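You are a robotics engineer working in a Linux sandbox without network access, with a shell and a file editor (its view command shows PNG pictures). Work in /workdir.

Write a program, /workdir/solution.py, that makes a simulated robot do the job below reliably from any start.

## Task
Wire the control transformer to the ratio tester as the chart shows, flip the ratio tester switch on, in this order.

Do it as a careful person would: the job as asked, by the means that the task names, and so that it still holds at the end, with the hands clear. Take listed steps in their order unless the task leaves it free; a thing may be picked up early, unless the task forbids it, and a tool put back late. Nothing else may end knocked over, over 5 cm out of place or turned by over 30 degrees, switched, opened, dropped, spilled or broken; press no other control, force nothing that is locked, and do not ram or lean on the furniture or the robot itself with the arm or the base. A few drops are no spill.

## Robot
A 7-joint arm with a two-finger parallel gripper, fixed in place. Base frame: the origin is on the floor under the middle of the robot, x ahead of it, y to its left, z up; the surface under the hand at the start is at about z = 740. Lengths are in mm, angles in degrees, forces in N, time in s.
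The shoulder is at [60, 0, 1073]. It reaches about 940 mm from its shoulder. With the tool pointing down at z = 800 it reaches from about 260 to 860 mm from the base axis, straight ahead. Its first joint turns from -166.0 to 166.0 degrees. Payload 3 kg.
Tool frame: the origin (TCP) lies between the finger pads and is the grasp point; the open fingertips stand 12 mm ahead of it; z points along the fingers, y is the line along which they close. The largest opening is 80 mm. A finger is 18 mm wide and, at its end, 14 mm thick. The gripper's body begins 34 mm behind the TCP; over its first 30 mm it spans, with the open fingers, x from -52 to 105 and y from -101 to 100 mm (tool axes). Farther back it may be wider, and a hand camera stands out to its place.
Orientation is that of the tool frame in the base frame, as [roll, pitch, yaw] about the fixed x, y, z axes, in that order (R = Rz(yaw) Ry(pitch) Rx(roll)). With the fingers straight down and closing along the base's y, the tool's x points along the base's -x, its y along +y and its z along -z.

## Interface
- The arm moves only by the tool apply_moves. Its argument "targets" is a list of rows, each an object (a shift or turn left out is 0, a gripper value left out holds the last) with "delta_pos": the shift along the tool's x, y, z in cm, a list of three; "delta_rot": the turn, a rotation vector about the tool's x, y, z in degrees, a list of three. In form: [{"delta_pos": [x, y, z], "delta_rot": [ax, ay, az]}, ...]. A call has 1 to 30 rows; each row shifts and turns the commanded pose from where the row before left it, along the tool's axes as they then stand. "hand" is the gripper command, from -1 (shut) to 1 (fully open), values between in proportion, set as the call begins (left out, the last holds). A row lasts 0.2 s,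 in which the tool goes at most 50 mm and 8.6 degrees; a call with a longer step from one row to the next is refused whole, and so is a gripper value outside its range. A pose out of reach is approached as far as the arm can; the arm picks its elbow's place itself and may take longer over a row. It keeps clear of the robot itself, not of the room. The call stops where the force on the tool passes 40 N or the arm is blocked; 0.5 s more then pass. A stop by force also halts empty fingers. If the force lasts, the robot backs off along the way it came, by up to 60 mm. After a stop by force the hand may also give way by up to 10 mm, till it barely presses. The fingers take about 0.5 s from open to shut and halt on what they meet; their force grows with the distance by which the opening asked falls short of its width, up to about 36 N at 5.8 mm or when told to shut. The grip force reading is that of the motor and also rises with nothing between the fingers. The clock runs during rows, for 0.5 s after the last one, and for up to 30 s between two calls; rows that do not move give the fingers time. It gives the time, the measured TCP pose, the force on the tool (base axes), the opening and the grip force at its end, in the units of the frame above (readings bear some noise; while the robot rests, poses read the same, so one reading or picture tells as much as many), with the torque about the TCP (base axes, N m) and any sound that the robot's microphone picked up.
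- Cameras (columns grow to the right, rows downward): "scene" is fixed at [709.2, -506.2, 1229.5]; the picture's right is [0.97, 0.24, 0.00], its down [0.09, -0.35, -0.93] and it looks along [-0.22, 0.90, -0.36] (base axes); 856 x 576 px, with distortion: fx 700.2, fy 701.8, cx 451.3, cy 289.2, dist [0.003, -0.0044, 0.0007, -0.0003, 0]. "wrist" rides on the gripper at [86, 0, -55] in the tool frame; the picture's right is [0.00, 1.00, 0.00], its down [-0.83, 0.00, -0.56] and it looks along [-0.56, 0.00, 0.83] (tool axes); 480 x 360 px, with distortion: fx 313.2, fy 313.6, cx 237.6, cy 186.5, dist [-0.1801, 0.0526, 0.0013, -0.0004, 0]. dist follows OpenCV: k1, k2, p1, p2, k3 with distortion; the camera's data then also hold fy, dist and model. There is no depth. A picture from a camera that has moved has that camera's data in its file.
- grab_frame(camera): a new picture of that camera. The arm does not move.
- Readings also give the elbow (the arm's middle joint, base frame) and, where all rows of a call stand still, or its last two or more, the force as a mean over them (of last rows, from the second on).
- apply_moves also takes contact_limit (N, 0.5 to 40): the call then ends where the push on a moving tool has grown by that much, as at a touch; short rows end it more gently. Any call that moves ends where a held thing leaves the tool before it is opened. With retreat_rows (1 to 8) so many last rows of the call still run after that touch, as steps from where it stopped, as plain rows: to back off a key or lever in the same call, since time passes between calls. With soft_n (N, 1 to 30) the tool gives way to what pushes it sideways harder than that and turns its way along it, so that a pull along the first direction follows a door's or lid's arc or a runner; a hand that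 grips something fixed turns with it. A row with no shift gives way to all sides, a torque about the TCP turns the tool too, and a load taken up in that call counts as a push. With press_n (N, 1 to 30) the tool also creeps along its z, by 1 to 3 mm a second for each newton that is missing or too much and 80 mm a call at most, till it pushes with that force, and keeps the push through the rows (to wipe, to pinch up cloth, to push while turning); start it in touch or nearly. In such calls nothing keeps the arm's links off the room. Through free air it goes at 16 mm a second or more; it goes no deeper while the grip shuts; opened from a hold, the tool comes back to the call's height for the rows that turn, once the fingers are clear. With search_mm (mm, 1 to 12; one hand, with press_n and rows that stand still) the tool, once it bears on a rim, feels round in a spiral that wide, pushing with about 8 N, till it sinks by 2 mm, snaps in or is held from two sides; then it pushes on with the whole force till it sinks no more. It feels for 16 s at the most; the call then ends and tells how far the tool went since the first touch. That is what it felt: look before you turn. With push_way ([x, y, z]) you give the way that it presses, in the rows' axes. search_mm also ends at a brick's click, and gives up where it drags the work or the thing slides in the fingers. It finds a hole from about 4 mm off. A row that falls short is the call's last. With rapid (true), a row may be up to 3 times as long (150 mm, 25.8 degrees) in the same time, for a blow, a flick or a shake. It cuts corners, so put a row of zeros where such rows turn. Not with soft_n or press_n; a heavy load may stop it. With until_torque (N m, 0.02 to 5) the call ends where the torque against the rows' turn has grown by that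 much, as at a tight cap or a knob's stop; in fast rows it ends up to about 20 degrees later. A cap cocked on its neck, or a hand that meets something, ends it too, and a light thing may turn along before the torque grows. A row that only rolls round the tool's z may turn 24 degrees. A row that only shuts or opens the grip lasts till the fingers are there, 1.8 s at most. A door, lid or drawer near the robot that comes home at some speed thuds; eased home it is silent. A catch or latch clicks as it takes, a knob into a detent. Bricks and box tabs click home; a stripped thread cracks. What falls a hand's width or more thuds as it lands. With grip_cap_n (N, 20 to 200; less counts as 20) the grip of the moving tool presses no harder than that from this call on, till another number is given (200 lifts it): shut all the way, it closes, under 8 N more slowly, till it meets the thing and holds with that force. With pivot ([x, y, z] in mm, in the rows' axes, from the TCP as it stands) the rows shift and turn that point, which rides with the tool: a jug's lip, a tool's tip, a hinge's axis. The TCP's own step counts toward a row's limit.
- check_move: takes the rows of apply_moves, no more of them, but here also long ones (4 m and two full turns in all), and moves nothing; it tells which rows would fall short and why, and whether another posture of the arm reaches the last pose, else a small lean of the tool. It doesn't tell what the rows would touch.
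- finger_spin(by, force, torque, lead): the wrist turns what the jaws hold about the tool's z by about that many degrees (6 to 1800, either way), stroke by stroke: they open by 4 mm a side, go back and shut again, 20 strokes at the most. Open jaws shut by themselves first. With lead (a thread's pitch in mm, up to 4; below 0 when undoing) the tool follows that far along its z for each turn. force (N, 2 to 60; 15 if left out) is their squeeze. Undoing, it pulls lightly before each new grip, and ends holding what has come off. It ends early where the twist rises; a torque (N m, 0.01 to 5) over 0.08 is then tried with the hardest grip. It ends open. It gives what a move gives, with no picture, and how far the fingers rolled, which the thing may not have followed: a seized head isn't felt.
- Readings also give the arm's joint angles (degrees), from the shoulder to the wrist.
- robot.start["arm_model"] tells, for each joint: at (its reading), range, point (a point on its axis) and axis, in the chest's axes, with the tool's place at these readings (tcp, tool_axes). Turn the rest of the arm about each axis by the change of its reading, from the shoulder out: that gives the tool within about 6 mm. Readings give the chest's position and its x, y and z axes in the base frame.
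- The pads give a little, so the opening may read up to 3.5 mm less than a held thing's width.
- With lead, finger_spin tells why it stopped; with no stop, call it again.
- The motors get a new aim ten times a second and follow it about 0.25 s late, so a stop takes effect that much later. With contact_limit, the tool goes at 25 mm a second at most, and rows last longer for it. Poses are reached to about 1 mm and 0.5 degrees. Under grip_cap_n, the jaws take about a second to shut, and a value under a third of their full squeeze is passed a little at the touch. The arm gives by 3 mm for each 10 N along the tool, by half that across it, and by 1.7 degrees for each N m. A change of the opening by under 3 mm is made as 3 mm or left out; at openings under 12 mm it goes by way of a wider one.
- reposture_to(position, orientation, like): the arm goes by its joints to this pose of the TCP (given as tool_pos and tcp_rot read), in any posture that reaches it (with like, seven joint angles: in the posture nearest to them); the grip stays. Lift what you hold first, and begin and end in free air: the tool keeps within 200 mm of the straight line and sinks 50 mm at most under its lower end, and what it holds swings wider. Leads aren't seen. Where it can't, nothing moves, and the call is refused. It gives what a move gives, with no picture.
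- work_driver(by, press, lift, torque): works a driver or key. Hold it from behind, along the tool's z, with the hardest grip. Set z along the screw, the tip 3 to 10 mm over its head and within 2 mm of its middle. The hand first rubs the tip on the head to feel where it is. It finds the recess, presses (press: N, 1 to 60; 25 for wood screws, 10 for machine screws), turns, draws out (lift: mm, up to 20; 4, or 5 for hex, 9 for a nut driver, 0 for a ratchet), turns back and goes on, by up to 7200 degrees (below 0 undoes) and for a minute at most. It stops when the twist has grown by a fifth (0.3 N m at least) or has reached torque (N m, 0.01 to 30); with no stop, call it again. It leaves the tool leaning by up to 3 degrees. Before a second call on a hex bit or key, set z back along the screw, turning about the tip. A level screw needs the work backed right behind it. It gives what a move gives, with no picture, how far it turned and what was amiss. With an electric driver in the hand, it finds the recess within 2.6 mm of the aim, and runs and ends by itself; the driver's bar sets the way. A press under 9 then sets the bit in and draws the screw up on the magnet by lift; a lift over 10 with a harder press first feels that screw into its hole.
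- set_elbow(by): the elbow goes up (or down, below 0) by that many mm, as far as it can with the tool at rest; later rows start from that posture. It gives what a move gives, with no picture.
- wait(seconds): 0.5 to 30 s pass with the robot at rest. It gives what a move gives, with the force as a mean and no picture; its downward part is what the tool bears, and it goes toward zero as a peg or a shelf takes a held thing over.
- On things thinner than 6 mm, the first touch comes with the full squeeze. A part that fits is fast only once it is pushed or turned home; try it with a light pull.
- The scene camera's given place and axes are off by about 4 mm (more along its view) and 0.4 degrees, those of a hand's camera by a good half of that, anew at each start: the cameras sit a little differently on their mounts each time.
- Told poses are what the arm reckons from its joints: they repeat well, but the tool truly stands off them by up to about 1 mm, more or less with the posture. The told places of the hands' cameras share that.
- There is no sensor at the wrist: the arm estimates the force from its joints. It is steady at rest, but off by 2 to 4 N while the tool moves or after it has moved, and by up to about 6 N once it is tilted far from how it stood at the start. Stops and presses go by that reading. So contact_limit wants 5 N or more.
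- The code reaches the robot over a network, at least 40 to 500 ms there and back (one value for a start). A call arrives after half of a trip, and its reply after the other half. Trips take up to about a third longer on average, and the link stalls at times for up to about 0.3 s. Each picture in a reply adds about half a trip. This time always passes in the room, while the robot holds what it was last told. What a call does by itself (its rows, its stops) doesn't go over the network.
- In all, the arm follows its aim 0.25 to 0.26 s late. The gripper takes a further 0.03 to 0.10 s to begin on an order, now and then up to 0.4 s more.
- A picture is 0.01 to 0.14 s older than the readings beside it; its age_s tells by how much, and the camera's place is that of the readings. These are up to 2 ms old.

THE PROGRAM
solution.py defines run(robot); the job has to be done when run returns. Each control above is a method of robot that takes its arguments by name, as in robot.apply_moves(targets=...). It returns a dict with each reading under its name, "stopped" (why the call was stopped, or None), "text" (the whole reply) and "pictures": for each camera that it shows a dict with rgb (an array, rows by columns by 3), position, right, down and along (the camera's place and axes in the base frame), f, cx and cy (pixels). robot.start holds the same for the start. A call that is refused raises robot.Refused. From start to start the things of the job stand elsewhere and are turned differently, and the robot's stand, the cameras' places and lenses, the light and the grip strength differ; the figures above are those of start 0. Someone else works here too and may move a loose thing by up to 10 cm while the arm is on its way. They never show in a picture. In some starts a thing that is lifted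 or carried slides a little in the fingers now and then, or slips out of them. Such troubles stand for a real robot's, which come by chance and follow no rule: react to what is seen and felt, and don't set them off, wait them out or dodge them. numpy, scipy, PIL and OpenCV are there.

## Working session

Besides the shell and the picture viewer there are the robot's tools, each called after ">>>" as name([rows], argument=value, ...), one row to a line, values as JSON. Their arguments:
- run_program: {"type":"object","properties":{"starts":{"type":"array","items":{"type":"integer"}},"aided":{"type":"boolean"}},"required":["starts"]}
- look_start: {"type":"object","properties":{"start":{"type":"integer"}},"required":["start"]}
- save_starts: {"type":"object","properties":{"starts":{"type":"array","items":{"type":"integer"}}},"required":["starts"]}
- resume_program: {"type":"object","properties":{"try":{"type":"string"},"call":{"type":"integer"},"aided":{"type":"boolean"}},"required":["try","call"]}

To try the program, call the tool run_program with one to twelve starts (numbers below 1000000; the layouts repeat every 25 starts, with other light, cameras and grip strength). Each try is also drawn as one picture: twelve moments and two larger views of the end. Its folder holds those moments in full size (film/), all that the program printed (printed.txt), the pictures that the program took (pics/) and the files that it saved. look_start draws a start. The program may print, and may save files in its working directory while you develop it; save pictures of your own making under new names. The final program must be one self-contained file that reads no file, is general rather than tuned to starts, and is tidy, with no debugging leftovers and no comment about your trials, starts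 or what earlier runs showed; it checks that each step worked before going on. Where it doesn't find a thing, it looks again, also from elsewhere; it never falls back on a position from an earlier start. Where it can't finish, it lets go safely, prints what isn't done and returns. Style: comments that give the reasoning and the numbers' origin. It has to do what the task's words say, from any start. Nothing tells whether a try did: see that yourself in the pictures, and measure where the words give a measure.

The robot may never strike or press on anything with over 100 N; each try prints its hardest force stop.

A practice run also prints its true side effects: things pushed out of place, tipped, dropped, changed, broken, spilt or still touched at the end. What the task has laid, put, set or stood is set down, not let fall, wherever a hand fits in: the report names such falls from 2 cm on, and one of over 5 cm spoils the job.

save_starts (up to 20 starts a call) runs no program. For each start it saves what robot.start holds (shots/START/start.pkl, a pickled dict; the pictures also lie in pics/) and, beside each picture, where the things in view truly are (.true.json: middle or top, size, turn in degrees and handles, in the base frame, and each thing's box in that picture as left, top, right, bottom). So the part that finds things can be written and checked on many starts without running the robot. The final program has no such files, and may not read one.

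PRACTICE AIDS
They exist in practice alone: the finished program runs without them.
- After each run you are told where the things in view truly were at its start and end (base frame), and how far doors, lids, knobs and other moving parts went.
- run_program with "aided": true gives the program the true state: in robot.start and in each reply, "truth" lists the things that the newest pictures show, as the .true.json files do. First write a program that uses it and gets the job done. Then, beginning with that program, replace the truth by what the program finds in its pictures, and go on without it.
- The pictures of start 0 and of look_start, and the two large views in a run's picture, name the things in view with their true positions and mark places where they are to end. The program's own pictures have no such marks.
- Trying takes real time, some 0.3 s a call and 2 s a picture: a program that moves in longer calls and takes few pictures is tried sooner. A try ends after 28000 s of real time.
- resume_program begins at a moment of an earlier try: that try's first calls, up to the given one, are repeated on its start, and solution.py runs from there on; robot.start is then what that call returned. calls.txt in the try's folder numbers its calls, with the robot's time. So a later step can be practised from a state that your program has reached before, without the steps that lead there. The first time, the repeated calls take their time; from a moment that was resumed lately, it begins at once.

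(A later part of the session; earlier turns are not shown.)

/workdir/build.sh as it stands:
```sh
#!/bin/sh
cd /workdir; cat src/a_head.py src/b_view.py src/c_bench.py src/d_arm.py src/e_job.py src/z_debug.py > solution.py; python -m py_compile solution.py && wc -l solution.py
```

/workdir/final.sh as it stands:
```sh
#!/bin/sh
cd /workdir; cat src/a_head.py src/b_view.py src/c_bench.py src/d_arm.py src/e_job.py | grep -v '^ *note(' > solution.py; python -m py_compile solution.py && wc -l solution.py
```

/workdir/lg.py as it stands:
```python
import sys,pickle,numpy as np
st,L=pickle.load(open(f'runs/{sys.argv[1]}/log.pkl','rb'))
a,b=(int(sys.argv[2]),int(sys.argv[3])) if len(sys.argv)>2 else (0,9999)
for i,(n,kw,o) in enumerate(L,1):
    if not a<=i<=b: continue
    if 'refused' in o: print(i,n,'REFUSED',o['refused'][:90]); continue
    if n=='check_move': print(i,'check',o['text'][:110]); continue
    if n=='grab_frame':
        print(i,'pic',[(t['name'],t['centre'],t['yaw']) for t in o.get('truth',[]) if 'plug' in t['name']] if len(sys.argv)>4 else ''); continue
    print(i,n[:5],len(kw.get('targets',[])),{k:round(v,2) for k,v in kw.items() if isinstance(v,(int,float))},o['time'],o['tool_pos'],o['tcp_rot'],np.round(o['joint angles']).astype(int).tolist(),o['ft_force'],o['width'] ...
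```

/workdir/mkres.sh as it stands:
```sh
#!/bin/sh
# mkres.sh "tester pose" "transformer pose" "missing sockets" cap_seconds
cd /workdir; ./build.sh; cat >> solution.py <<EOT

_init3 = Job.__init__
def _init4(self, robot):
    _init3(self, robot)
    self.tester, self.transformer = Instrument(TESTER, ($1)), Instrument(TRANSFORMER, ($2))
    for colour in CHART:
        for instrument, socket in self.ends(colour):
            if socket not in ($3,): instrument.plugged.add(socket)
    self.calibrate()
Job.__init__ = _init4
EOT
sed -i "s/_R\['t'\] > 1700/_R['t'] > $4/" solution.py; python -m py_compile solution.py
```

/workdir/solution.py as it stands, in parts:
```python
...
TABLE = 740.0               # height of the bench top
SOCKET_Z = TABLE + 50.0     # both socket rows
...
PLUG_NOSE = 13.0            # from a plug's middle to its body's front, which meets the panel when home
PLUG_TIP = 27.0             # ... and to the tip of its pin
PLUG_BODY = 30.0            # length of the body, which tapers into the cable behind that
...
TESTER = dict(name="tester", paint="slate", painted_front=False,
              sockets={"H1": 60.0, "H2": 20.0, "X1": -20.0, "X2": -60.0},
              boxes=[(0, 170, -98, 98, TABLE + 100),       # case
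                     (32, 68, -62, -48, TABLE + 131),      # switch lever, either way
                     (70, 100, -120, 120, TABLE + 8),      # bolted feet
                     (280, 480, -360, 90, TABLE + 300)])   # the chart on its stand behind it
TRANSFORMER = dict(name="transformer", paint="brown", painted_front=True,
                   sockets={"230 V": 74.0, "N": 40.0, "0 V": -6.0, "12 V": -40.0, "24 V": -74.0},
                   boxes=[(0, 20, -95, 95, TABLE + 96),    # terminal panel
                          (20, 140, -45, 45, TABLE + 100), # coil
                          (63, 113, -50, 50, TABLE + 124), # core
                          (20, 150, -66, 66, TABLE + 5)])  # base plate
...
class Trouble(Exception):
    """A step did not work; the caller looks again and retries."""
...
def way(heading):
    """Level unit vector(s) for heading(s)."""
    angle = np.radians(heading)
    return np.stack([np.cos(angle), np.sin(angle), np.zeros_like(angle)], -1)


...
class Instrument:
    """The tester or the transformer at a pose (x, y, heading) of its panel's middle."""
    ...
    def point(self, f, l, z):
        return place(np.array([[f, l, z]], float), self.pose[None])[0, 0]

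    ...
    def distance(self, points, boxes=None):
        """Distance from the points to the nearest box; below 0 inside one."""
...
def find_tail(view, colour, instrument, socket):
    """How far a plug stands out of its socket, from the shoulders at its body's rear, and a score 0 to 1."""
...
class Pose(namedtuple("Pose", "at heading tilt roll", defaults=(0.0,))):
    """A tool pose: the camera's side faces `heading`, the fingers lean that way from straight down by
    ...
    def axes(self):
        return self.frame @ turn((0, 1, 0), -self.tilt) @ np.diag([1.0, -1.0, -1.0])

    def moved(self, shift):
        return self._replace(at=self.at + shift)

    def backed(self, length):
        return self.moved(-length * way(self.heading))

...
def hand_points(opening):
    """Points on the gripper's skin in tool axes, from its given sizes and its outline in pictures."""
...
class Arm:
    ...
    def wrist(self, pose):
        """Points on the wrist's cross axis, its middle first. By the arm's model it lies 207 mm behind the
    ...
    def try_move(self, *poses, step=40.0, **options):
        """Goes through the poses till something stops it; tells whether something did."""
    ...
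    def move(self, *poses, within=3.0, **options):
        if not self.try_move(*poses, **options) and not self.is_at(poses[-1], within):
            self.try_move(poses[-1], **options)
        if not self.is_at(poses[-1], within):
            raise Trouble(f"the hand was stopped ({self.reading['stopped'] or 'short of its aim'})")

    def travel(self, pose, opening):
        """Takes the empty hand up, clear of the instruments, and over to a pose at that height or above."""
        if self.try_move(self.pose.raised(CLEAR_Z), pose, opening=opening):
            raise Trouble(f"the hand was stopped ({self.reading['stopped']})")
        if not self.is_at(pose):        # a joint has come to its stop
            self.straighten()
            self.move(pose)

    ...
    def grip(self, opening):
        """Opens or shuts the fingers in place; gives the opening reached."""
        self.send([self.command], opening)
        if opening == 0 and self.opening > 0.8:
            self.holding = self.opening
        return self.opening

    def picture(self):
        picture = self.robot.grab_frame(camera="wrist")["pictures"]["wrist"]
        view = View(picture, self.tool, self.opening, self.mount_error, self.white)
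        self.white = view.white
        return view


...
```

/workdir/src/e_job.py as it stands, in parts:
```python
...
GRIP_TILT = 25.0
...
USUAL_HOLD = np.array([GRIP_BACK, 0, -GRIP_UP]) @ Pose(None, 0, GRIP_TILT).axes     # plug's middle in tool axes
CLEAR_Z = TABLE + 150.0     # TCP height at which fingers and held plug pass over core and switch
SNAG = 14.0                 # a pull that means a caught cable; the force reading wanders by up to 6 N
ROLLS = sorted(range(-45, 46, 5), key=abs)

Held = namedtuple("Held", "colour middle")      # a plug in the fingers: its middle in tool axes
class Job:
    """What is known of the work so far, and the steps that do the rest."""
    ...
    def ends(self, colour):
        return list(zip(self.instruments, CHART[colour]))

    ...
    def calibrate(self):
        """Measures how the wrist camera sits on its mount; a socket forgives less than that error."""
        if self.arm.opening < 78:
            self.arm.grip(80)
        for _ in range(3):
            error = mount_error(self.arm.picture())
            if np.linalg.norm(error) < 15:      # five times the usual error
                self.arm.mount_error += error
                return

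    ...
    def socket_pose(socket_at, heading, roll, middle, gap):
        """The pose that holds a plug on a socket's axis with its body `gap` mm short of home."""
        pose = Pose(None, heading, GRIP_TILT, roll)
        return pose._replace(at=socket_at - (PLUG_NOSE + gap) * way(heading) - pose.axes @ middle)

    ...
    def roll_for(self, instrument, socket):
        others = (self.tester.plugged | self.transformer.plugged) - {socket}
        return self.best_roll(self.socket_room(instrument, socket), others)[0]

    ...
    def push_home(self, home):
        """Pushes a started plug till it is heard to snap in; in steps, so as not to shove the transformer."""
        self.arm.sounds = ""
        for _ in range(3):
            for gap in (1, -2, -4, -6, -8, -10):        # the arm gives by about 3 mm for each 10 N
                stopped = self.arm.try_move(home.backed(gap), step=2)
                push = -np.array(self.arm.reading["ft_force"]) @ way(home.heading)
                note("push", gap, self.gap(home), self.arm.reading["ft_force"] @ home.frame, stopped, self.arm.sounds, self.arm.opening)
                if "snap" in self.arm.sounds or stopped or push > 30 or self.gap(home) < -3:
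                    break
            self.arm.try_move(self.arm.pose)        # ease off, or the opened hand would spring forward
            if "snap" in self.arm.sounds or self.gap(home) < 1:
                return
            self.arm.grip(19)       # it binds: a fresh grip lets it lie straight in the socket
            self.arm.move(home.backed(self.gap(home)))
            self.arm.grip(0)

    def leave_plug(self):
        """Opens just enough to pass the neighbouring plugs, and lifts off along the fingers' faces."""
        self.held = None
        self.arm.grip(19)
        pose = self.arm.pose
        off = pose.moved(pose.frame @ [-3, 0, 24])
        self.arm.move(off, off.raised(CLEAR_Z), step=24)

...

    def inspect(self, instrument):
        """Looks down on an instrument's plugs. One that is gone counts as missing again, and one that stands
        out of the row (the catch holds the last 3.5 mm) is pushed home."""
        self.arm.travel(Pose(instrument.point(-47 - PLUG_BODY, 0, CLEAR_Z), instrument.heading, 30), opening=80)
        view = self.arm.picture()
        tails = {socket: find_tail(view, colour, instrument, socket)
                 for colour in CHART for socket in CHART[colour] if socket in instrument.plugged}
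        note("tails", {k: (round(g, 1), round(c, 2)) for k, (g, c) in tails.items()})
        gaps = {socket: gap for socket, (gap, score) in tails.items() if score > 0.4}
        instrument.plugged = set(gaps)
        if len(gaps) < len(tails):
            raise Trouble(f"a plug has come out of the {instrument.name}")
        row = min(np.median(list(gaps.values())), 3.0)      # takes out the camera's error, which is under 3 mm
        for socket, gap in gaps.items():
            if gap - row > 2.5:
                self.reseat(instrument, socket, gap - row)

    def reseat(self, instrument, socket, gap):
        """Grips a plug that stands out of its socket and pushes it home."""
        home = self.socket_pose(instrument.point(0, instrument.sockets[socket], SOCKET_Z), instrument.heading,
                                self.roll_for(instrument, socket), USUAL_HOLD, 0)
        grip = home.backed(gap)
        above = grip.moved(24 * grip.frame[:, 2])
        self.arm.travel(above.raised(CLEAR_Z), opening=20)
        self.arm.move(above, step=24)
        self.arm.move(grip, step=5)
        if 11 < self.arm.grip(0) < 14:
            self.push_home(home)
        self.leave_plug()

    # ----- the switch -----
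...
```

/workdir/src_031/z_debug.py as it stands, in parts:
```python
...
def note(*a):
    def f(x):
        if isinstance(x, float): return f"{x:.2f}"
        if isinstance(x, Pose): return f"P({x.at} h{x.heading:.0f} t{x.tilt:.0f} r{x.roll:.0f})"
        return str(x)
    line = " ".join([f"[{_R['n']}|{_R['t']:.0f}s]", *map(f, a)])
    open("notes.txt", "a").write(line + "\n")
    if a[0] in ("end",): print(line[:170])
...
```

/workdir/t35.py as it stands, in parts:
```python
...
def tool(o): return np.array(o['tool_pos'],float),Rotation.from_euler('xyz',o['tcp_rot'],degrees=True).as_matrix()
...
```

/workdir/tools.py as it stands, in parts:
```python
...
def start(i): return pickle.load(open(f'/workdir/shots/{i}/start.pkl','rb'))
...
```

View /workdir/v/p.png

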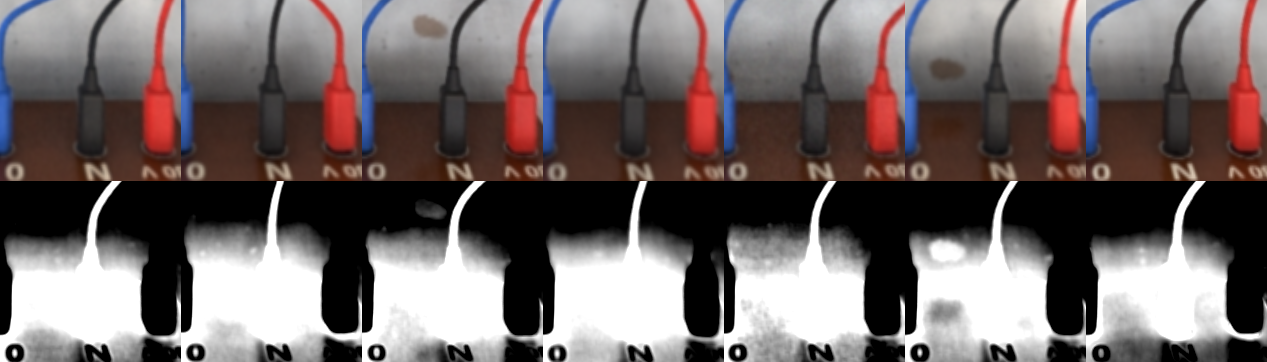

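```bash
cd /workdir && python - <<'E'
p='src/e_job.py'
s=open(p).read()
def rep(old,new):
    global s
    assert s.count(old)==1,old
    s=s.replace(old,new)
rep('''            if "snap" in self.arm.sounds or self.gap(home) < 1:
                return
            self.arm.grip(19)       # it binds: a fresh grip lets it lie straight in the socket
            self.arm.move(home.backed(self.gap(home)))
            self.arm.grip(0)
''','''            if "snap" in self.arm.sounds:
                return
            if self.held and self.gap(home) > HALF_IN:
                self.rock(home)
            # A fresh grip lets a plug that binds lie straight, and shows that the socket bears it.
            self.arm.grip(19)
            self.arm.move(home.backed(self.gap(home)))
            if self.arm.grip(0) < 11:
                raise Trouble("the plug did not stay in its socket")
            if "snap" in self.arm.sounds or self.gap(home) < 1:
                return

    def rock(self, home):
        """Tips a plug that binds about the socket's mouth while pushing, till it is deep enough to be let go
        without falling out. If it doesn't get there, it is drawn out to be taken afresh."""
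        mouth = USUAL_HOLD + (PLUG_NOSE + self.gap(home)) * way(home.heading) @ home.axes
        for lean in (5, 10, 15, 0, -7):     # any more upright, the hand would meet the panel
            pose = home._replace(tilt=home.tilt + lean).backed(self.gap(home) - 9)      # 9 mm make about 25 N
            self.arm.try_move(pose.moved((home.axes - pose.axes) @ mouth), step=2)
            note("rock", lean, self.gap(home), self.arm.reading["ft_force"] @ home.frame, self.arm.reading["stopped"], self.arm.sounds)
            if self.gap(home) < HALF_IN:
                self.arm.try_move(self.arm.pose)
                return
        self.arm.move(home.backed(3 * HALF_IN), step=3)
        raise Trouble("the plug binds in its socket")
''')
rep('''ROLLS = sorted(''','''HALF_IN = (PLUG_TIP - PLUG_NOSE) / 2        # a plug's distance from home with half of its pin in the socket
ROLLS = sorted(''')
a=s.index('    def inspect(self, instrument):'); b=s.index('    def reseat(')
s=s[:a]+'''    def inspect(self, instrument):
        """Looks down on an instrument's plugs, and feels for any that is not seen or stands out of the row
        (the catch holds the last 3.5 mm). One that lies on the bench below its socket also seems to stand out."""
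        self.arm.travel(Pose(instrument.point(-47 - PLUG_BODY, 0, CLEAR_Z), instrument.heading, 30), opening=80)
        view = self.arm.picture()
        tails = {socket: find_tail(view, colour, instrument, socket)
                 for colour in CHART for socket in CHART[colour] if socket in instrument.plugged}
        note("tails", {k: (round(g, 1), round(c, 2)) for k, (g, c) in tails.items()})
        gaps = {socket: gap for socket, (gap, score) in tails.items() if score > 0.4}
        row = min(np.median([*gaps.values()] or [0]), 3.0)      # takes out the camera's error, which is under 3 mm
        for socket in tails:
            gap = gaps.get(socket, row) - row
            if socket not in gaps or gap > 2.5:
                self.reseat(instrument, socket, gap)

'''+s[b:]
rep('''        """Grips a plug that stands out of its socket and pushes it home."""''','''        """Grips a plug that stands out of its socket and pushes it home; if none is there, it is missing again."""''')
rep('''        if 11 < self.arm.grip(0) < 14:
            self.push_home(home)
        self.leave_plug()
''','''        if self.arm.grip(0) < 6:        # nothing, or only a cable
            instrument.plugged.remove(socket)
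            self.leave_plug()
            raise Trouble(f"there is no plug in socket {socket}")
        self.push_home(home)
        self.leave_plug()
''')
open(p,'w').write(s)
E
./final.sh && cp solution.py cur.py && cat > t36.py <<'E'
import glob,re,numpy as np
from cur import *
seen=set(); out=[]
for f in sorted(glob.glob('runs/02[015]_*/notes.txt')):
    n=int(f.split('start')[1].split('/')[0])%25
    ls=[l for l in open(f) if 'instruments' in l]
    if n in seen or not ls: continue
    seen.add(n)
    v=[float(x) for x in re.findall(r'-?\d+\.?\d*',ls[0].split('instruments')[1])]
    J=Job.__new__(Job); J.tester,J.transformer=Instrument(TESTER,v[:3]),Instrument(TRANSFORMER,v[3:])
    for c in CHART:
        for I,s in J.ends(c):
            roll=J.roll_for(I,s); home=J.socket_pose(I.point(0,I.sockets[s],SOCKET_Z),I.heading,roll,USUAL_HOLD,0)
            mouth=USUAL_HOLD+(PLUG_NOSE+9)*way(home.heading)@home.axes
            r=[]
            for lean in (0,15,-7):
                p=home._replace(tilt=home.tilt+lean).backed(3); p=p.moved((home.axes-p.axes)@mouth)
                P=p.at+hand_points(19)@p.axes.T
                r.append(min(P[:,2].min()-TABLE,*[o.distance(P) for o in J.instruments]))
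            out.append((n,s,roll,*np.round(r,1).tolist()))
print(len(seen))
for k in (4,5): print(sorted(out,key=lambda o:o[k])[:6])
E
python t36.py
```

```text
1647 solution.py
25
[(20, '230 V', 20, 8.8, -6.6, 9.1), (14, '230 V', 40, 9.2, -5.2, 1.8), (11, '230 V', 40, 9.2, -5.0, 1.8), (13, '230 V', 20, 9.8, -4.3, 9.1), (24, 'X2', -20, 8.3, -3.9, 9.4), (16, 'X1', -15, 9.8, -3.7, 9.4)]
[(11, '230 V', 40, 9.2, -5.0, 1.8), (14, '230 V', 40, 9.2, -5.2, 1.8), (23, '230 V', 0, 8.3, 9.8, 2.6), (7, '230 V', 0, 8.8, 9.8, 3.8), (6, 'N', 0, 9.4, 9.8, 4.0), (2, 'X2', 0, 8.4, 9.8, 5.8)]
```

```bash
cd /workdir && python - <<'E'
p='src/e_job.py'
s=open(p).read()
old=s[s.index('        for lean in (5, 10, 15, 0, -7):'):s.index('            note("rock"')]
new='''        for lean in (4, 8, 12, 16, 0, -4, -8, -12):
            pose = home._replace(tilt=home.tilt + lean).backed(self.gap(home) - 9)      # 9 mm make about 25 N
            pose = pose.moved((home.axes - pose.axes) @ mouth)
            if any(one.distance(pose.at + hand_points(19) @ pose.axes.T) < 1 for one in self.instruments):
                continue
            self.arm.try_move(pose, step=2)
'''
open(p,'w').write(s.replace(old,new))
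E
cat > mkpush.sh <<'E'
#!/bin/sh
# mkpush.sh "tester pose" "transformer pose" colour end(0/1) "plugged sockets": resume at the aiming picture, plug in, inspect
cd /workdir; ./build.sh; cat >> solution.py <<EOT

def _run(robot):
    job = Job(robot)
    job.tester, job.transformer = Instrument(TESTER, ($1)), Instrument(TRANSFORMER, ($2))
    instrument, socket = job.ends("$3")[$4]
    job.held, job.arm.holding = Held("$3", USUAL_HOLD), 12.4
    pose = job.arm.pose
    home = Pose(pose.at, instrument.heading, GRIP_TILT, 5 * round(pose.roll / 5)).backed(-$5)
    job.push_home(home)
    instrument.plugged.add(socket)
    job.leave_plug()
    job.inspect(instrument)
    print(open("notes.txt").read())
EOT
python -m py_compile solution.py
E
chmod +x mkpush.sh; grep -h instruments runs/*_start{12,37,87,137}/notes.txt | tail -2; grep -h instruments runs/021_start83/notes.txt; grep -h -B1 -E 'push 1 10\.5' runs/021_start83/notes.txt;  grep -h instruments runs/021_start123/notes.txt; grep -h -B2 -E 'push -2 9\.[01]' runs/021_start123/notes.txt
./mkpush.sh "328.5,575.5,45" "493,389.5,36.6" black 1 10.5
```

```text
[9|10s] instruments [328.2 575.7  45. ] [485.6 389.9  36.8]
[9|10s] instruments [329.3 575.5  45. ] [486.  388.6  36.7]
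[9|13s] instruments [434.6 541.9  44.8] [644.  401.3  44.6]
[279|399s] probe 0 2.20 10.79 [0.6, -0.2, -0.6] True
[280|401s] push 1 10.50 [-32.4   5.7   6.6] False  12.50
[9|12s] instruments [398.5 504.3  45.1] [583.3 340.   46.6]
[515|927s] probe 0 0 10.37 [-4.1, -6.8, 3.7] False
[516|929s] push 1 9.16 [-22.7  -1.8   6.6] False  12.50
[517|931s] push -2 9.09 [-32.3  -1.5   8.3] False  12.50
1709 solution.pygrep: runs/*_start37/notes.txt: No such file or directory
```

>>> resume_program(try="033_start412", call=139)

```text
start 412: the program ran to its end; ended at 234 s after 21 calls; force stops 0; side effects: none; picture: runs/042_start412/film.png
truly, at the start (base frame, mm): red test lead middle [477.0, 90.0, 742.0]; red plug middle [548.0, 208.0, 746.0], turned -41.0 degrees; red plug middle [586.0, 175.0, 746.0], turned -41.0 degrees; black test lead middle [-84.0, 694.0, 742.0]; black plug middle [46.0, 740.0, 746.0], turned -81.0 degrees; black plug middle [54.0, 691.0, 746.0], turned -81.0 degrees; yellow test lead middle [683.0, 117.0, 742.0]; yellow plug middle [696.0, 254.0, 746.0], turned -16.0 degrees; yellow plug middle [744.0, 241.0, 746.0], turned -16.0 degrees; blue test lead middle [138.0, 732.0, 742.0]; blue plug middle [236.0, 831.0, 746.0], turned -80.0 degrees; blue plug middle [245.0, 781.0, 746.0], turned -80.0 degrees; ratio tester switch middle [396.0, 566.0, 862.0], turned to -25.0 degrees (shut -25.0, open 25.0)
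truly, at the end (base frame, mm): red test lead middle [477.0, 90.0, 742.0]; red plug middle [548.0, 208.0, 746.0], turned -41.0 degrees; red plug middle [586.0, 175.0, 746.0], turned -41.0 degrees; black test lead middle [311.0, 428.0, 771.0]; black plug middle [305.0, 581.0, 790.0], turned -45.0 degrees; black plug middle [452.0, 413.0, 790.0], turned 118.0 degrees; yellow test lead middle [683.0, 117.0, 742.0]; blue test lead middle [138.0, 732.0, 742.0]; blue plug middle [236.0, 831.0, 746.0], turned -80.0 degrees; blue plug middle [245.0, 781.0, 746.0], turned -80.0 degrees; ratio tester switch middle [396.0, 566.0, 862.0], turned to -25.0 degrees (shut -25.0, open 25.0); control transformer middle [546.0, 434.0, 802.0], turned -53.0 degrees
truly, parts that move: ratio tester switch turns from -25 (shut) to 25 (open) degrees: -25 at the start, -25 to -25 on the way, -25 at the end
[1|208s] push 1 9.26 [-32.1   0.3   9.9] False  12.90
[3|210s] rock 4 9.18 [-33.8   0.3   8.8] None 
[4|212s] rock 8 2.62 [-12.8  -0.1   0.4] None 
[13|222s] tails {'N': (np.float64(12.5), 0.91)}
[18|230s] push 1 4.96 [-10.3   7.6   4.1] False snap 12.30

[21|234s] end
```

```bash
cd /workdir && python lg.py 042_start412 1 21 | cut -c1-200
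```

```text
1 apply 5 {} 207.7 [438.6, 403.5, 801.9] [-180.0, -24.5, 36.6] [61, 30, -15, 138, -11, -11, -155] [-26.0, -18.9, 9.9] 12.9  
2 apply 2 {} 208.8 [438.7, 403.6, 801.8] [-180.0, -24.6, 36.7] [62, 30, -16, 138, -12, -11, -155] [-8.4, -4.2, 4.8] 12.9  
3 apply 5 {} 210.4 [438.7, 403.5, 799.8] [180.0, -28.3, 36.7] [65, 32, -19, 139, -10, -17, -155] [-27.3, -19.9, 8.8] 12.9  
4 apply 6 {} 212.3 [443.9, 407.5, 796.3] [-179.8, -32.8, 36.4] [69, 35, -22, 139, -7, -24, -155] [-10.2, -7.7, 0.4] 12.5  
5 apply 1 {} 213.1 [443.9, 407.5, 796.2] [-179.7, -33.0, 36.3] [69, 35, -22, 139, -7, -24, -155] [-8.0, -5.0, 2.2] 12.5  
6 apply 1 {'hand': -0.53} 214.9 [443.8, 407.6, 796.2] [-179.7, -33.0, 36.2] [69, 35, -22, 139, -7, -24, -155] [-0.8, 0.2, -1.0] 18.6  
7 apply 2 {} 216.0 [446.3, 409.1, 800.9] [-179.8, -25.0, 36.2] [61, 30, -15, 137, -13, -11, -154] [-0.8, 1.0, -0.3] 18.6  
8 apply 1 {} 217.0 [445.9, 408.1, 801.3] [-179.8, -25.0, 36.2] [61, 30, -15, 137, -13, -11, -154] [-1.9, 1.6, 0.0] 18.6  
9 apply 1 {'hand': -1.0} 218.0 [445.8, 408.0, 801.4] [-179.8, -25.0, 36.2] [61, 30, -15, 137, -13, -11, -154] [-2.2, 0.9, 0.4] 12.2  
10 apply 1 {'hand': -0.53} 219.1 [445.8, 408.0, 801.4] [-179.8, -25.0, 36.7] [60, 30, -15, 137, -13, -11, -154] [-0.9, 2.3, 0.7] 19.2  
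11 apply 5 {} 220.7 [443.7, 406.8, 889.3] [-179.8, -25.0, 36.7] [59, 15, -14, 140, -16, 0, -154] [-0.7, 0.3, -0.4] 19.2  
12 apply 3 {'hand': 1.0} 222.5 [430.9, 344.7, 890.2] [-179.9, -30.1, 36.7] [76, 12, -36, 152, -21, -13, -153] [-0.5, -0.2, -0.4] 79.8  
13 pic 
14 apply 3 {'hand': -0.5} 224.1 [446.7, 404.3, 889.9] [-179.9, -24.6, 36.4] [56, 15, -12, 140, -20, 1, -151] [1.5, 0.3, 0.1] 19.8  
15 apply 3 {} 225.3 [446.1, 404.6, 823.1] [-179.9, -24.8, 36.5] [60, 26, -16, 138, -16, -8, -153] [-0.7, 1.2, 0.1] 19.8  
16 apply 5 {} 227.1 [445.3, 403.7, 799.0] [179.8, -24.9, 36.7] [61, 30, -17, 137, -16, -12, -152] [-0.8, 1.3, 0.8] 19.9  
17 apply 1 {'hand': -1.0} 228.2 [443.7, 406.5, 800.1] [-179.9, -25.0, 37.1] [61, 30, -16, 137, -16, -12, -152] [-3.2, 5.2, 1.9] 12.3  
18 apply 5 {} 229.9 [447.2, 409.3, 799.9] [179.8, -24.8, 37.0] [60, 31, -16, 136, -16, -11, -152] [-12.8, 0.0, 4.1] 12.3  snap
19 apply 1 {} 230.8 [447.3, 409.4, 799.9] [179.9, -24.8, 37.1] [60, 31, -16, 136, -16, -11, -152] [-0.1, 2.5, 0.3] 12.3  
20 apply 1 {'hand': -0.53} 232.1 [447.3, 409.3, 799.9] [179.9, -24.8, 37.1] [60, 31, -16, 136, -16, -11, -152] [0.5, 1.4, 0.2] 19.4  
21 apply 5 {} 233.8 [444.4, 407.9, 890.6] [179.9, -24.8, 37.1] [58, 15, -13, 140, -19, 1, -152] [-0.5, 0.2, 0.6] 19.4  
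```

```bash
cd /workdir && python - <<'E'
p='src/e_job.py'
s=open(p).read()
def rep(old,new):
    global s
    assert s.count(old)==1,old
    s=s.replace(old,new)
rep('''        for _ in range(3):
            for gap in (1, -2''','''        for attempt in range(3):
            for gap in (1, -2''')
rep('''            if "snap" in self.arm.sounds:
                return
            if self.held''','''            if "snap" in self.arm.sounds or attempt > 0 and self.gap(home) < 1:
                return
            if self.held''')
rep('''                raise Trouble("the plug did not stay in its socket")
            if "snap" in self.arm.sounds or self.gap(home) < 1:
                return
''','''                raise Trouble("the plug did not stay in its socket")
''')
open(p,'w').write(s)
s=open('mkpush.sh').read()
rep("    job.push_home(home)","    if not robot.start['stopped']: job.arm.command = home.backed(8).at, job.arm.tool[1]\n    job.push_home(home)")
open('mkpush.sh','w').write(s)
E
grep -h -E 'instruments|probe 0 -2' runs/025_start100/notes.txt runs/026_start134/notes.txt
./mkpush.sh "328.5,575.5,45" "485.8,389.3,36.7" black 1 10.5
```

```text
[9|10s] instruments [434.2 542.   45.2] [562.6 321.9  51.3]
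[193|276s] probe 0 -2.20 9.87 [-3.8, -5.8, 1.5] False
[9|12s] instruments [471.1 575.6  44.9] [654.7 415.9  53.8]
[259|377s] probe 0 -2.20 9.52 [-4.3, -3.4, 0.5] False
1707 solution.py
```

>>> resume_program(try="033_start412", call=139)

```text
start 412: the program ran to its end; ended at 230 s after 18 calls; force stops 0; side effects: none; picture: runs/043_start412/film.png
truly, at the start (base frame, mm): red test lead middle [477.0, 90.0, 742.0]; red plug middle [548.0, 208.0, 746.0], turned -41.0 degrees; red plug middle [586.0, 175.0, 746.0], turned -41.0 degrees; black test lead middle [-84.0, 694.0, 742.0]; black plug middle [46.0, 740.0, 746.0], turned -81.0 degrees; black plug middle [54.0, 691.0, 746.0], turned -81.0 degrees; yellow test lead middle [683.0, 117.0, 742.0]; yellow plug middle [696.0, 254.0, 746.0], turned -16.0 degrees; yellow plug middle [744.0, 241.0, 746.0], turned -16.0 degrees; blue test lead middle [138.0, 732.0, 742.0]; blue plug middle [236.0, 831.0, 746.0], turned -80.0 degrees; blue plug middle [245.0, 781.0, 746.0], turned -80.0 degrees; ratio tester switch middle [396.0, 566.0, 862.0], turned to -25.0 degrees (shut -25.0, open 25.0)
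truly, at the end (base frame, mm): red test lead middle [477.0, 90.0, 742.0]; red plug middle [548.0, 208.0, 746.0], turned -41.0 degrees; red plug middle [586.0, 175.0, 746.0], turned -41.0 degrees; black test lead middle [311.0, 428.0, 772.0]; black plug middle [305.0, 581.0, 790.0], turned -45.0 degrees; black plug middle [451.0, 413.0, 790.0], turned 152.0 degrees; yellow test lead middle [683.0, 117.0, 742.0]; blue test lead middle [138.0, 732.0, 742.0]; blue plug middle [236.0, 831.0, 746.0], turned -80.0 degrees; blue plug middle [245.0, 781.0, 746.0], turned -80.0 degrees; ratio tester switch middle [396.0, 566.0, 862.0], turned to -25.0 degrees (shut -25.0, open 25.0); control transformer middle [546.0, 434.0, 802.0], turned -53.0 degrees
truly, parts that move: ratio tester switch turns from -25 (shut) to 25 (open) degrees: -25 at the start, -25 to -25 on the way, -25 at the end
[1|208s] push 1 9.70 [-26.3  -1.2   9. ] False  12.90
[2|210s] push -2 9.12 [-33.   -0.8   9.9] False  12.90
[4|212s] rock 4 8.90 [-26.1   1.3   6.1] None 
[5|214s] rock 8 8.12 [-20.    1.4   5.1] None 
[6|216s] rock 12 5.58 [-14.3   4.1   3.5] None 
[11|222s] push 1 4.56 [-13.3   1.1   1.3] False  12.30
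[12|223s] push -2 1.90 [-12.1   0.7   2.2] False  12.30
[13|224s] push -4 0.26 [-10.9  -0.    2.5] False snap 12.20
[18|229s] tails {'N': (np.float64(2.2), 0.89)}

[18|229s] end
```

```bash
cd /workdir && ./mkpush.sh "434.6,541.9,44.8" "644,401.3,44.6" blue 1 10.8
```

```text
1707 solution.py
```

>>> resume_program(try="021_start83", call=279)

```text
start 83: the program ran to its end; ended at 416 s after 15 calls; force stops 0; side effects: none; picture: runs/044_start83/film.png
truly, at the start (base frame, mm): red test lead middle [546.0, 152.0, 742.0]; red plug middle [574.0, 287.0, 746.0], turned -22.0 degrees; red plug middle [621.0, 268.0, 746.0], turned -22.0 degrees; black test lead middle [220.0, 700.0, 742.0]; black plug middle [268.0, 829.0, 746.0], turned -31.0 degrees; black plug middle [311.0, 803.0, 746.0], turned -31.0 degrees; yellow test lead middle [747.0, 164.0, 742.0]; yellow plug middle [818.0, 282.0, 746.0], turned -41.0 degrees; yellow plug middle [855.0, 249.0, 746.0], turned -41.0 degrees; blue test lead middle [337.0, 615.0, 742.0]; blue plug middle [362.0, 745.0, 746.0], turned -11.0 degrees; blue plug middle [411.0, 735.0, 746.0], turned -11.0 degrees; ratio tester switch middle [502.0, 531.0, 862.0], turned to -25.0 degrees (shut -25.0, open 25.0)
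truly, at the end (base frame, mm): red test lead middle [423.0, 436.0, 768.0]; red plug middle [581.0, 443.0, 790.0], turned -46.0 degrees; red plug middle [383.0, 573.0, 790.0], turned -44.0 degrees; black test lead middle [220.0, 700.0, 742.0]; black plug middle [268.0, 829.0, 746.0], turned -31.0 degrees; black plug middle [311.0, 803.0, 746.0], turned -31.0 degrees; yellow test lead middle [747.0, 164.0, 742.0]; yellow plug middle [818.0, 282.0, 746.0], turned -41.0 degrees; yellow plug middle [855.0, 249.0, 746.0], turned -41.0 degrees; blue test lead middle [511.0, 363.0, 773.0]; blue plug middle [468.0, 489.0, 790.0], turned -44.0 degrees; blue plug middle [638.0, 387.0, 790.0], turned -46.0 degrees; ratio tester switch middle [502.0, 531.0, 862.0], turned to -25.0 degrees (shut -25.0, open 25.0); control transformer middle [697.0, 453.0, 802.0], turned -45.0 degrees
truly, parts that move: ratio tester switch turns from -25 (shut) to 25 (open) degrees: -25 at the start, -25 to -25 on the way, -25 at the end
[1|401s] push 1 10.59 [-32.8   5.8   6.8] False  12.50
[3|403s] rock 4 10.59 [-26.    5.3   5.3] None 
[4|405s] rock 8 7.33 [-17.1   2.9   0.6] None 
[5|407s] rock 12 3.09 [-11.3   3.5   0.4] None snap
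[10|411s] push 1 3.44 [-7.3 -0.1  1.2] False snap 12.20
[15|416s] tails {'0 V': (np.float64(3.5), 0.98)}

[15|416s] end
```

```bash
cd /workdir && ./mkres.sh "328.5,575.5,45" "485.8,389.3,36.7" "'none'" 1900
```

```text
1707 solution.py
```

>>> resume_program(try="033_start412", call=453)

```text
start 412: the program ran to its end; ended at 902 s after 122 calls; force stops 0; side effects: none; picture: runs/045_start412/film.png
truly, at the start (base frame, mm): red test lead middle [477.0, 90.0, 742.0]; red plug middle [548.0, 208.0, 746.0], turned -41.0 degrees; red plug middle [586.0, 175.0, 746.0], turned -41.0 degrees; black test lead middle [-84.0, 694.0, 742.0]; black plug middle [46.0, 740.0, 746.0], turned -81.0 degrees; black plug middle [54.0, 691.0, 746.0], turned -81.0 degrees; yellow test lead middle [683.0, 117.0, 742.0]; yellow plug middle [696.0, 254.0, 746.0], turned -16.0 degrees; yellow plug middle [744.0, 241.0, 746.0], turned -16.0 degrees; blue test lead middle [138.0, 732.0, 742.0]; blue plug middle [236.0, 831.0, 746.0], turned -80.0 degrees; blue plug middle [245.0, 781.0, 746.0], turned -80.0 degrees; ratio tester switch middle [396.0, 566.0, 862.0], turned to -25.0 degrees (shut -25.0, open 25.0)
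truly, at the end (base frame, mm): red test lead middle [279.0, 458.0, 767.0]; red plug middle [430.0, 440.0, 790.0], turned -54.0 degrees; red plug middle [276.0, 608.0, 790.0], turned -45.0 degrees; black test lead middle [322.0, 432.0, 775.0]; black plug middle [305.0, 581.0, 790.0], turned -45.0 degrees; black plug middle [451.0, 414.0, 790.0], turned 126.0 degrees; yellow test lead middle [353.0, 376.0, 774.0]; yellow plug middle [519.0, 322.0, 790.0], turned -54.0 degrees; yellow plug middle [334.0, 553.0, 790.0], turned -45.0 degrees; blue test lead middle [327.0, 408.0, 770.0]; blue plug middle [479.0, 377.0, 790.0], turned -54.0 degrees; blue plug middle [362.0, 525.0, 790.0], turned -45.0 degrees; ratio tester switch middle [410.0, 579.0, 862.0], turned to 25.0 degrees (shut -25.0, open 25.0); control transformer middle [546.0, 434.0, 802.0], turned -53.0 degrees
truly, parts that move: ratio tester switch turns from -25 (shut) to 25 (open) degrees: -25 at the start, -25 to 25 on the way, 25 at the end
Trying again: there is no plug in socket N.
Done: all four leads are connected and the tester is switched on.
[122|901s] end
```

```bash
cd /workdir && ./final.sh; cut -c1-170 runs/045_start412/notes.txt | grep -v straightened
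```

```text
1648 solution.py
[9|720s] tails {'H1': (np.float64(0.9), 0.98), 'H2': (np.float64(-0.6), 0.89), 'X1': (np.float64(-0.7), 0.97), 'X2': (np.float64(-0.8), 0.97)}
[11|723s] tails {'230 V': (np.float64(2.5), 0.97), 'N': (np.float64(1.4), 0.09), '24 V': (np.float64(1.6), 0.95), '0 V': (np.float64(0.5), 0.95)}
[17|731s] TROUBLE there is no plug in socket N reseat<inspect<work<run [444 407 890] [  63   15  -17  140   -9    0 -159] [1.4, -0.5, -1.5]
[53|777s] fetch black [421.2 418.8  43. ] 0.89 2
[58|777s] pull P([388.2 390.  754.2] h568 t-15 r0) P([332.  250.9 754.2] h592 t-15 r0) [348.7 291.7  67.5]
[61|787s] down [0.5 0.3 0.8] [-0.1, 0.6, -0.1]
[62|788s] pinched cable 2.50
[87|839s] fetch black [360.2 273.8  18. ] 0.96 0
[91|845s] down [ 0.4 -0.6 -0.2] [-0.5, 0.2, 2.6]
[94|847s] nose [0.4 0.5] 0.85 12.30
[97|855s] nose [ 0.3 -0.6] 0.85 12.30
[97|855s] sockets N 845.00 {'12 V': (array([-0.8, -0.1]), 0.83), 'N': (array([-0.9, -0.1]), 0.84)}
[102|863s] probe 0 0 9.33 [-5.0, -2.8, -0.8]
[103|865s] push 1 4.53 [-12.5  -1.2   1.7] False  12.30
[104|866s] push -2 1.47 [-11.6  -1.7   2.2] False  12.30
[105|868s] push -4 -0.25 [-13.   -2.6   2.4] False snap 12.30
[112|885s] tails {'H1': (np.float64(1.1), 0.97), 'H2': (np.float64(-0.4), 0.89), 'X1': (np.float64(-0.4), 0.97), 'X2': (np.float64(-0.5), 0.98)}
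[114|888s] tails {'230 V': (np.float64(2.8), 0.97), 'N': (np.float64(1.0), 0.88), '24 V': (np.float64(1.4), 0.95), '0 V': (np.float64(0.5), 0.96)}
[116|891s] lever [-10.5   0.    0. ] 186.6586
[122|901s] lever [11.4 -0.1  0. ] 188.62251
[122|901s] end
```

```bash
cd /workdir && sed -i 's/if self.arm.grip(0) < 6:        # nothing, or only a cable/if self.arm.grip(0) < 11:       # nothing, or only cables/' src/e_job.py && ./final.sh && awk 'length>120' solution.py; grep -c 'note(' solution.py; cp solution.py final_046.py; cp -r src src_046; sed -n '/def push_home/,/def leave_plug/p;/def reseat/,/the switch ---/p' solution.py
cat > insp.py <<'E'
# transformer inspection pictures: python insp.py RUNNO start...
import sys,cv2,glob,numpy as np
ims=[]
for s in sys.argv[2:]:
    im=cv2.imread(sorted(glob.glob(f'runs/{sys.argv[1]}_start{s}/pics/*wrist.png'),key=lambda f:int(f.split('/')[-1].split('_')[0]))[-3])[20:240].copy(); cv2.putText(im,s,(5,20),0,0.7,(0,0,255),2); ims.append(im)
c=min(3,len(ims))
while len(ims)%c: ims.append(0*ims[0])
cv2.imwrite('v/p.png',np.vstack([np.hstack(ims[i:i+c]) for i in range(0,len(ims),c)]))
E
python insp.py 033 401 402 409
```

```text
1648 solution.py
0
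    def push_home(self, home):
        """Pushes a started plug till it is heard to snap in; in steps, so as not to shove the transformer."""
        self.arm.sounds = ""
        for attempt in range(3):
            for gap in (1, -2, -4, -6, -8, -10):        # the arm gives by about 3 mm for each 10 N
                stopped = self.arm.try_move(home.backed(gap), step=2)
                push = -np.array(self.arm.reading["ft_force"]) @ way(home.heading)
                if "snap" in self.arm.sounds or stopped or push > 30 or self.gap(home) < -3:
                    break
            self.arm.try_move(self.arm.pose)        # ease off, or the opened hand would spring forward
            if "snap" in self.arm.sounds or attempt > 0 and self.gap(home) < 1:
                return
            if self.held and self.gap(home) > HALF_IN:
                self.rock(home)
            # A fresh grip lets a plug that binds lie straight, and shows that the socket bears it.
            self.arm.grip(19)
            self.arm.move(home.backed(self.gap(home)))
            if self.arm.grip(0) < 11:
                raise Trouble("the plug did not stay in its socket")

    def rock(self, home):
        """Tips a plug that binds about the socket's mouth while pushing, till it is deep enough to be let go
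        without falling out. If it doesn't get there, it is drawn out to be taken afresh."""
        mouth = USUAL_HOLD + (PLUG_NOSE + self.gap(home)) * way(home.heading) @ home.axes
        for lean in (4, 8, 12, 16, 0, -4, -8, -12):
            pose = home._replace(tilt=home.tilt + lean).backed(self.gap(home) - 9)      # 9 mm make about 25 N
            pose = pose.moved((home.axes - pose.axes) @ mouth)
            if any(one.distance(pose.at + hand_points(19) @ pose.axes.T) < 1 for one in self.instruments):
                continue
            self.arm.try_move(pose, step=2)
            if self.gap(home) < HALF_IN:
                self.arm.try_move(self.arm.pose)
                return
        self.arm.move(home.backed(3 * HALF_IN), step=3)
        raise Trouble("the plug binds in its socket")

    def leave_plug(self):
    def reseat(self, instrument, socket, gap):
        """Grips a plug that stands out of its socket and pushes it home; if none is there, it is missing again."""
        home = self.socket_pose(instrument.point(0, instrument.sockets[socket], SOCKET_Z), instrument.heading,
                                self.roll_for(instrument, socket), USUAL_HOLD, 0)
        grip = home.backed(gap)
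        above = grip.moved(24 * grip.frame[:, 2])
        self.arm.travel(above.raised(CLEAR_Z), opening=20)
        self.arm.move(above, step=24)
        self.arm.move(grip, step=5)
        if self.arm.grip(0) < 11:       # nothing, or only cables
            instrument.plugged.remove(socket)
            self.leave_plug()
            raise Trouble(f"there is no plug in socket {socket}")
        self.push_home(home)
        self.leave_plug()

    # ----- the switch -----
```

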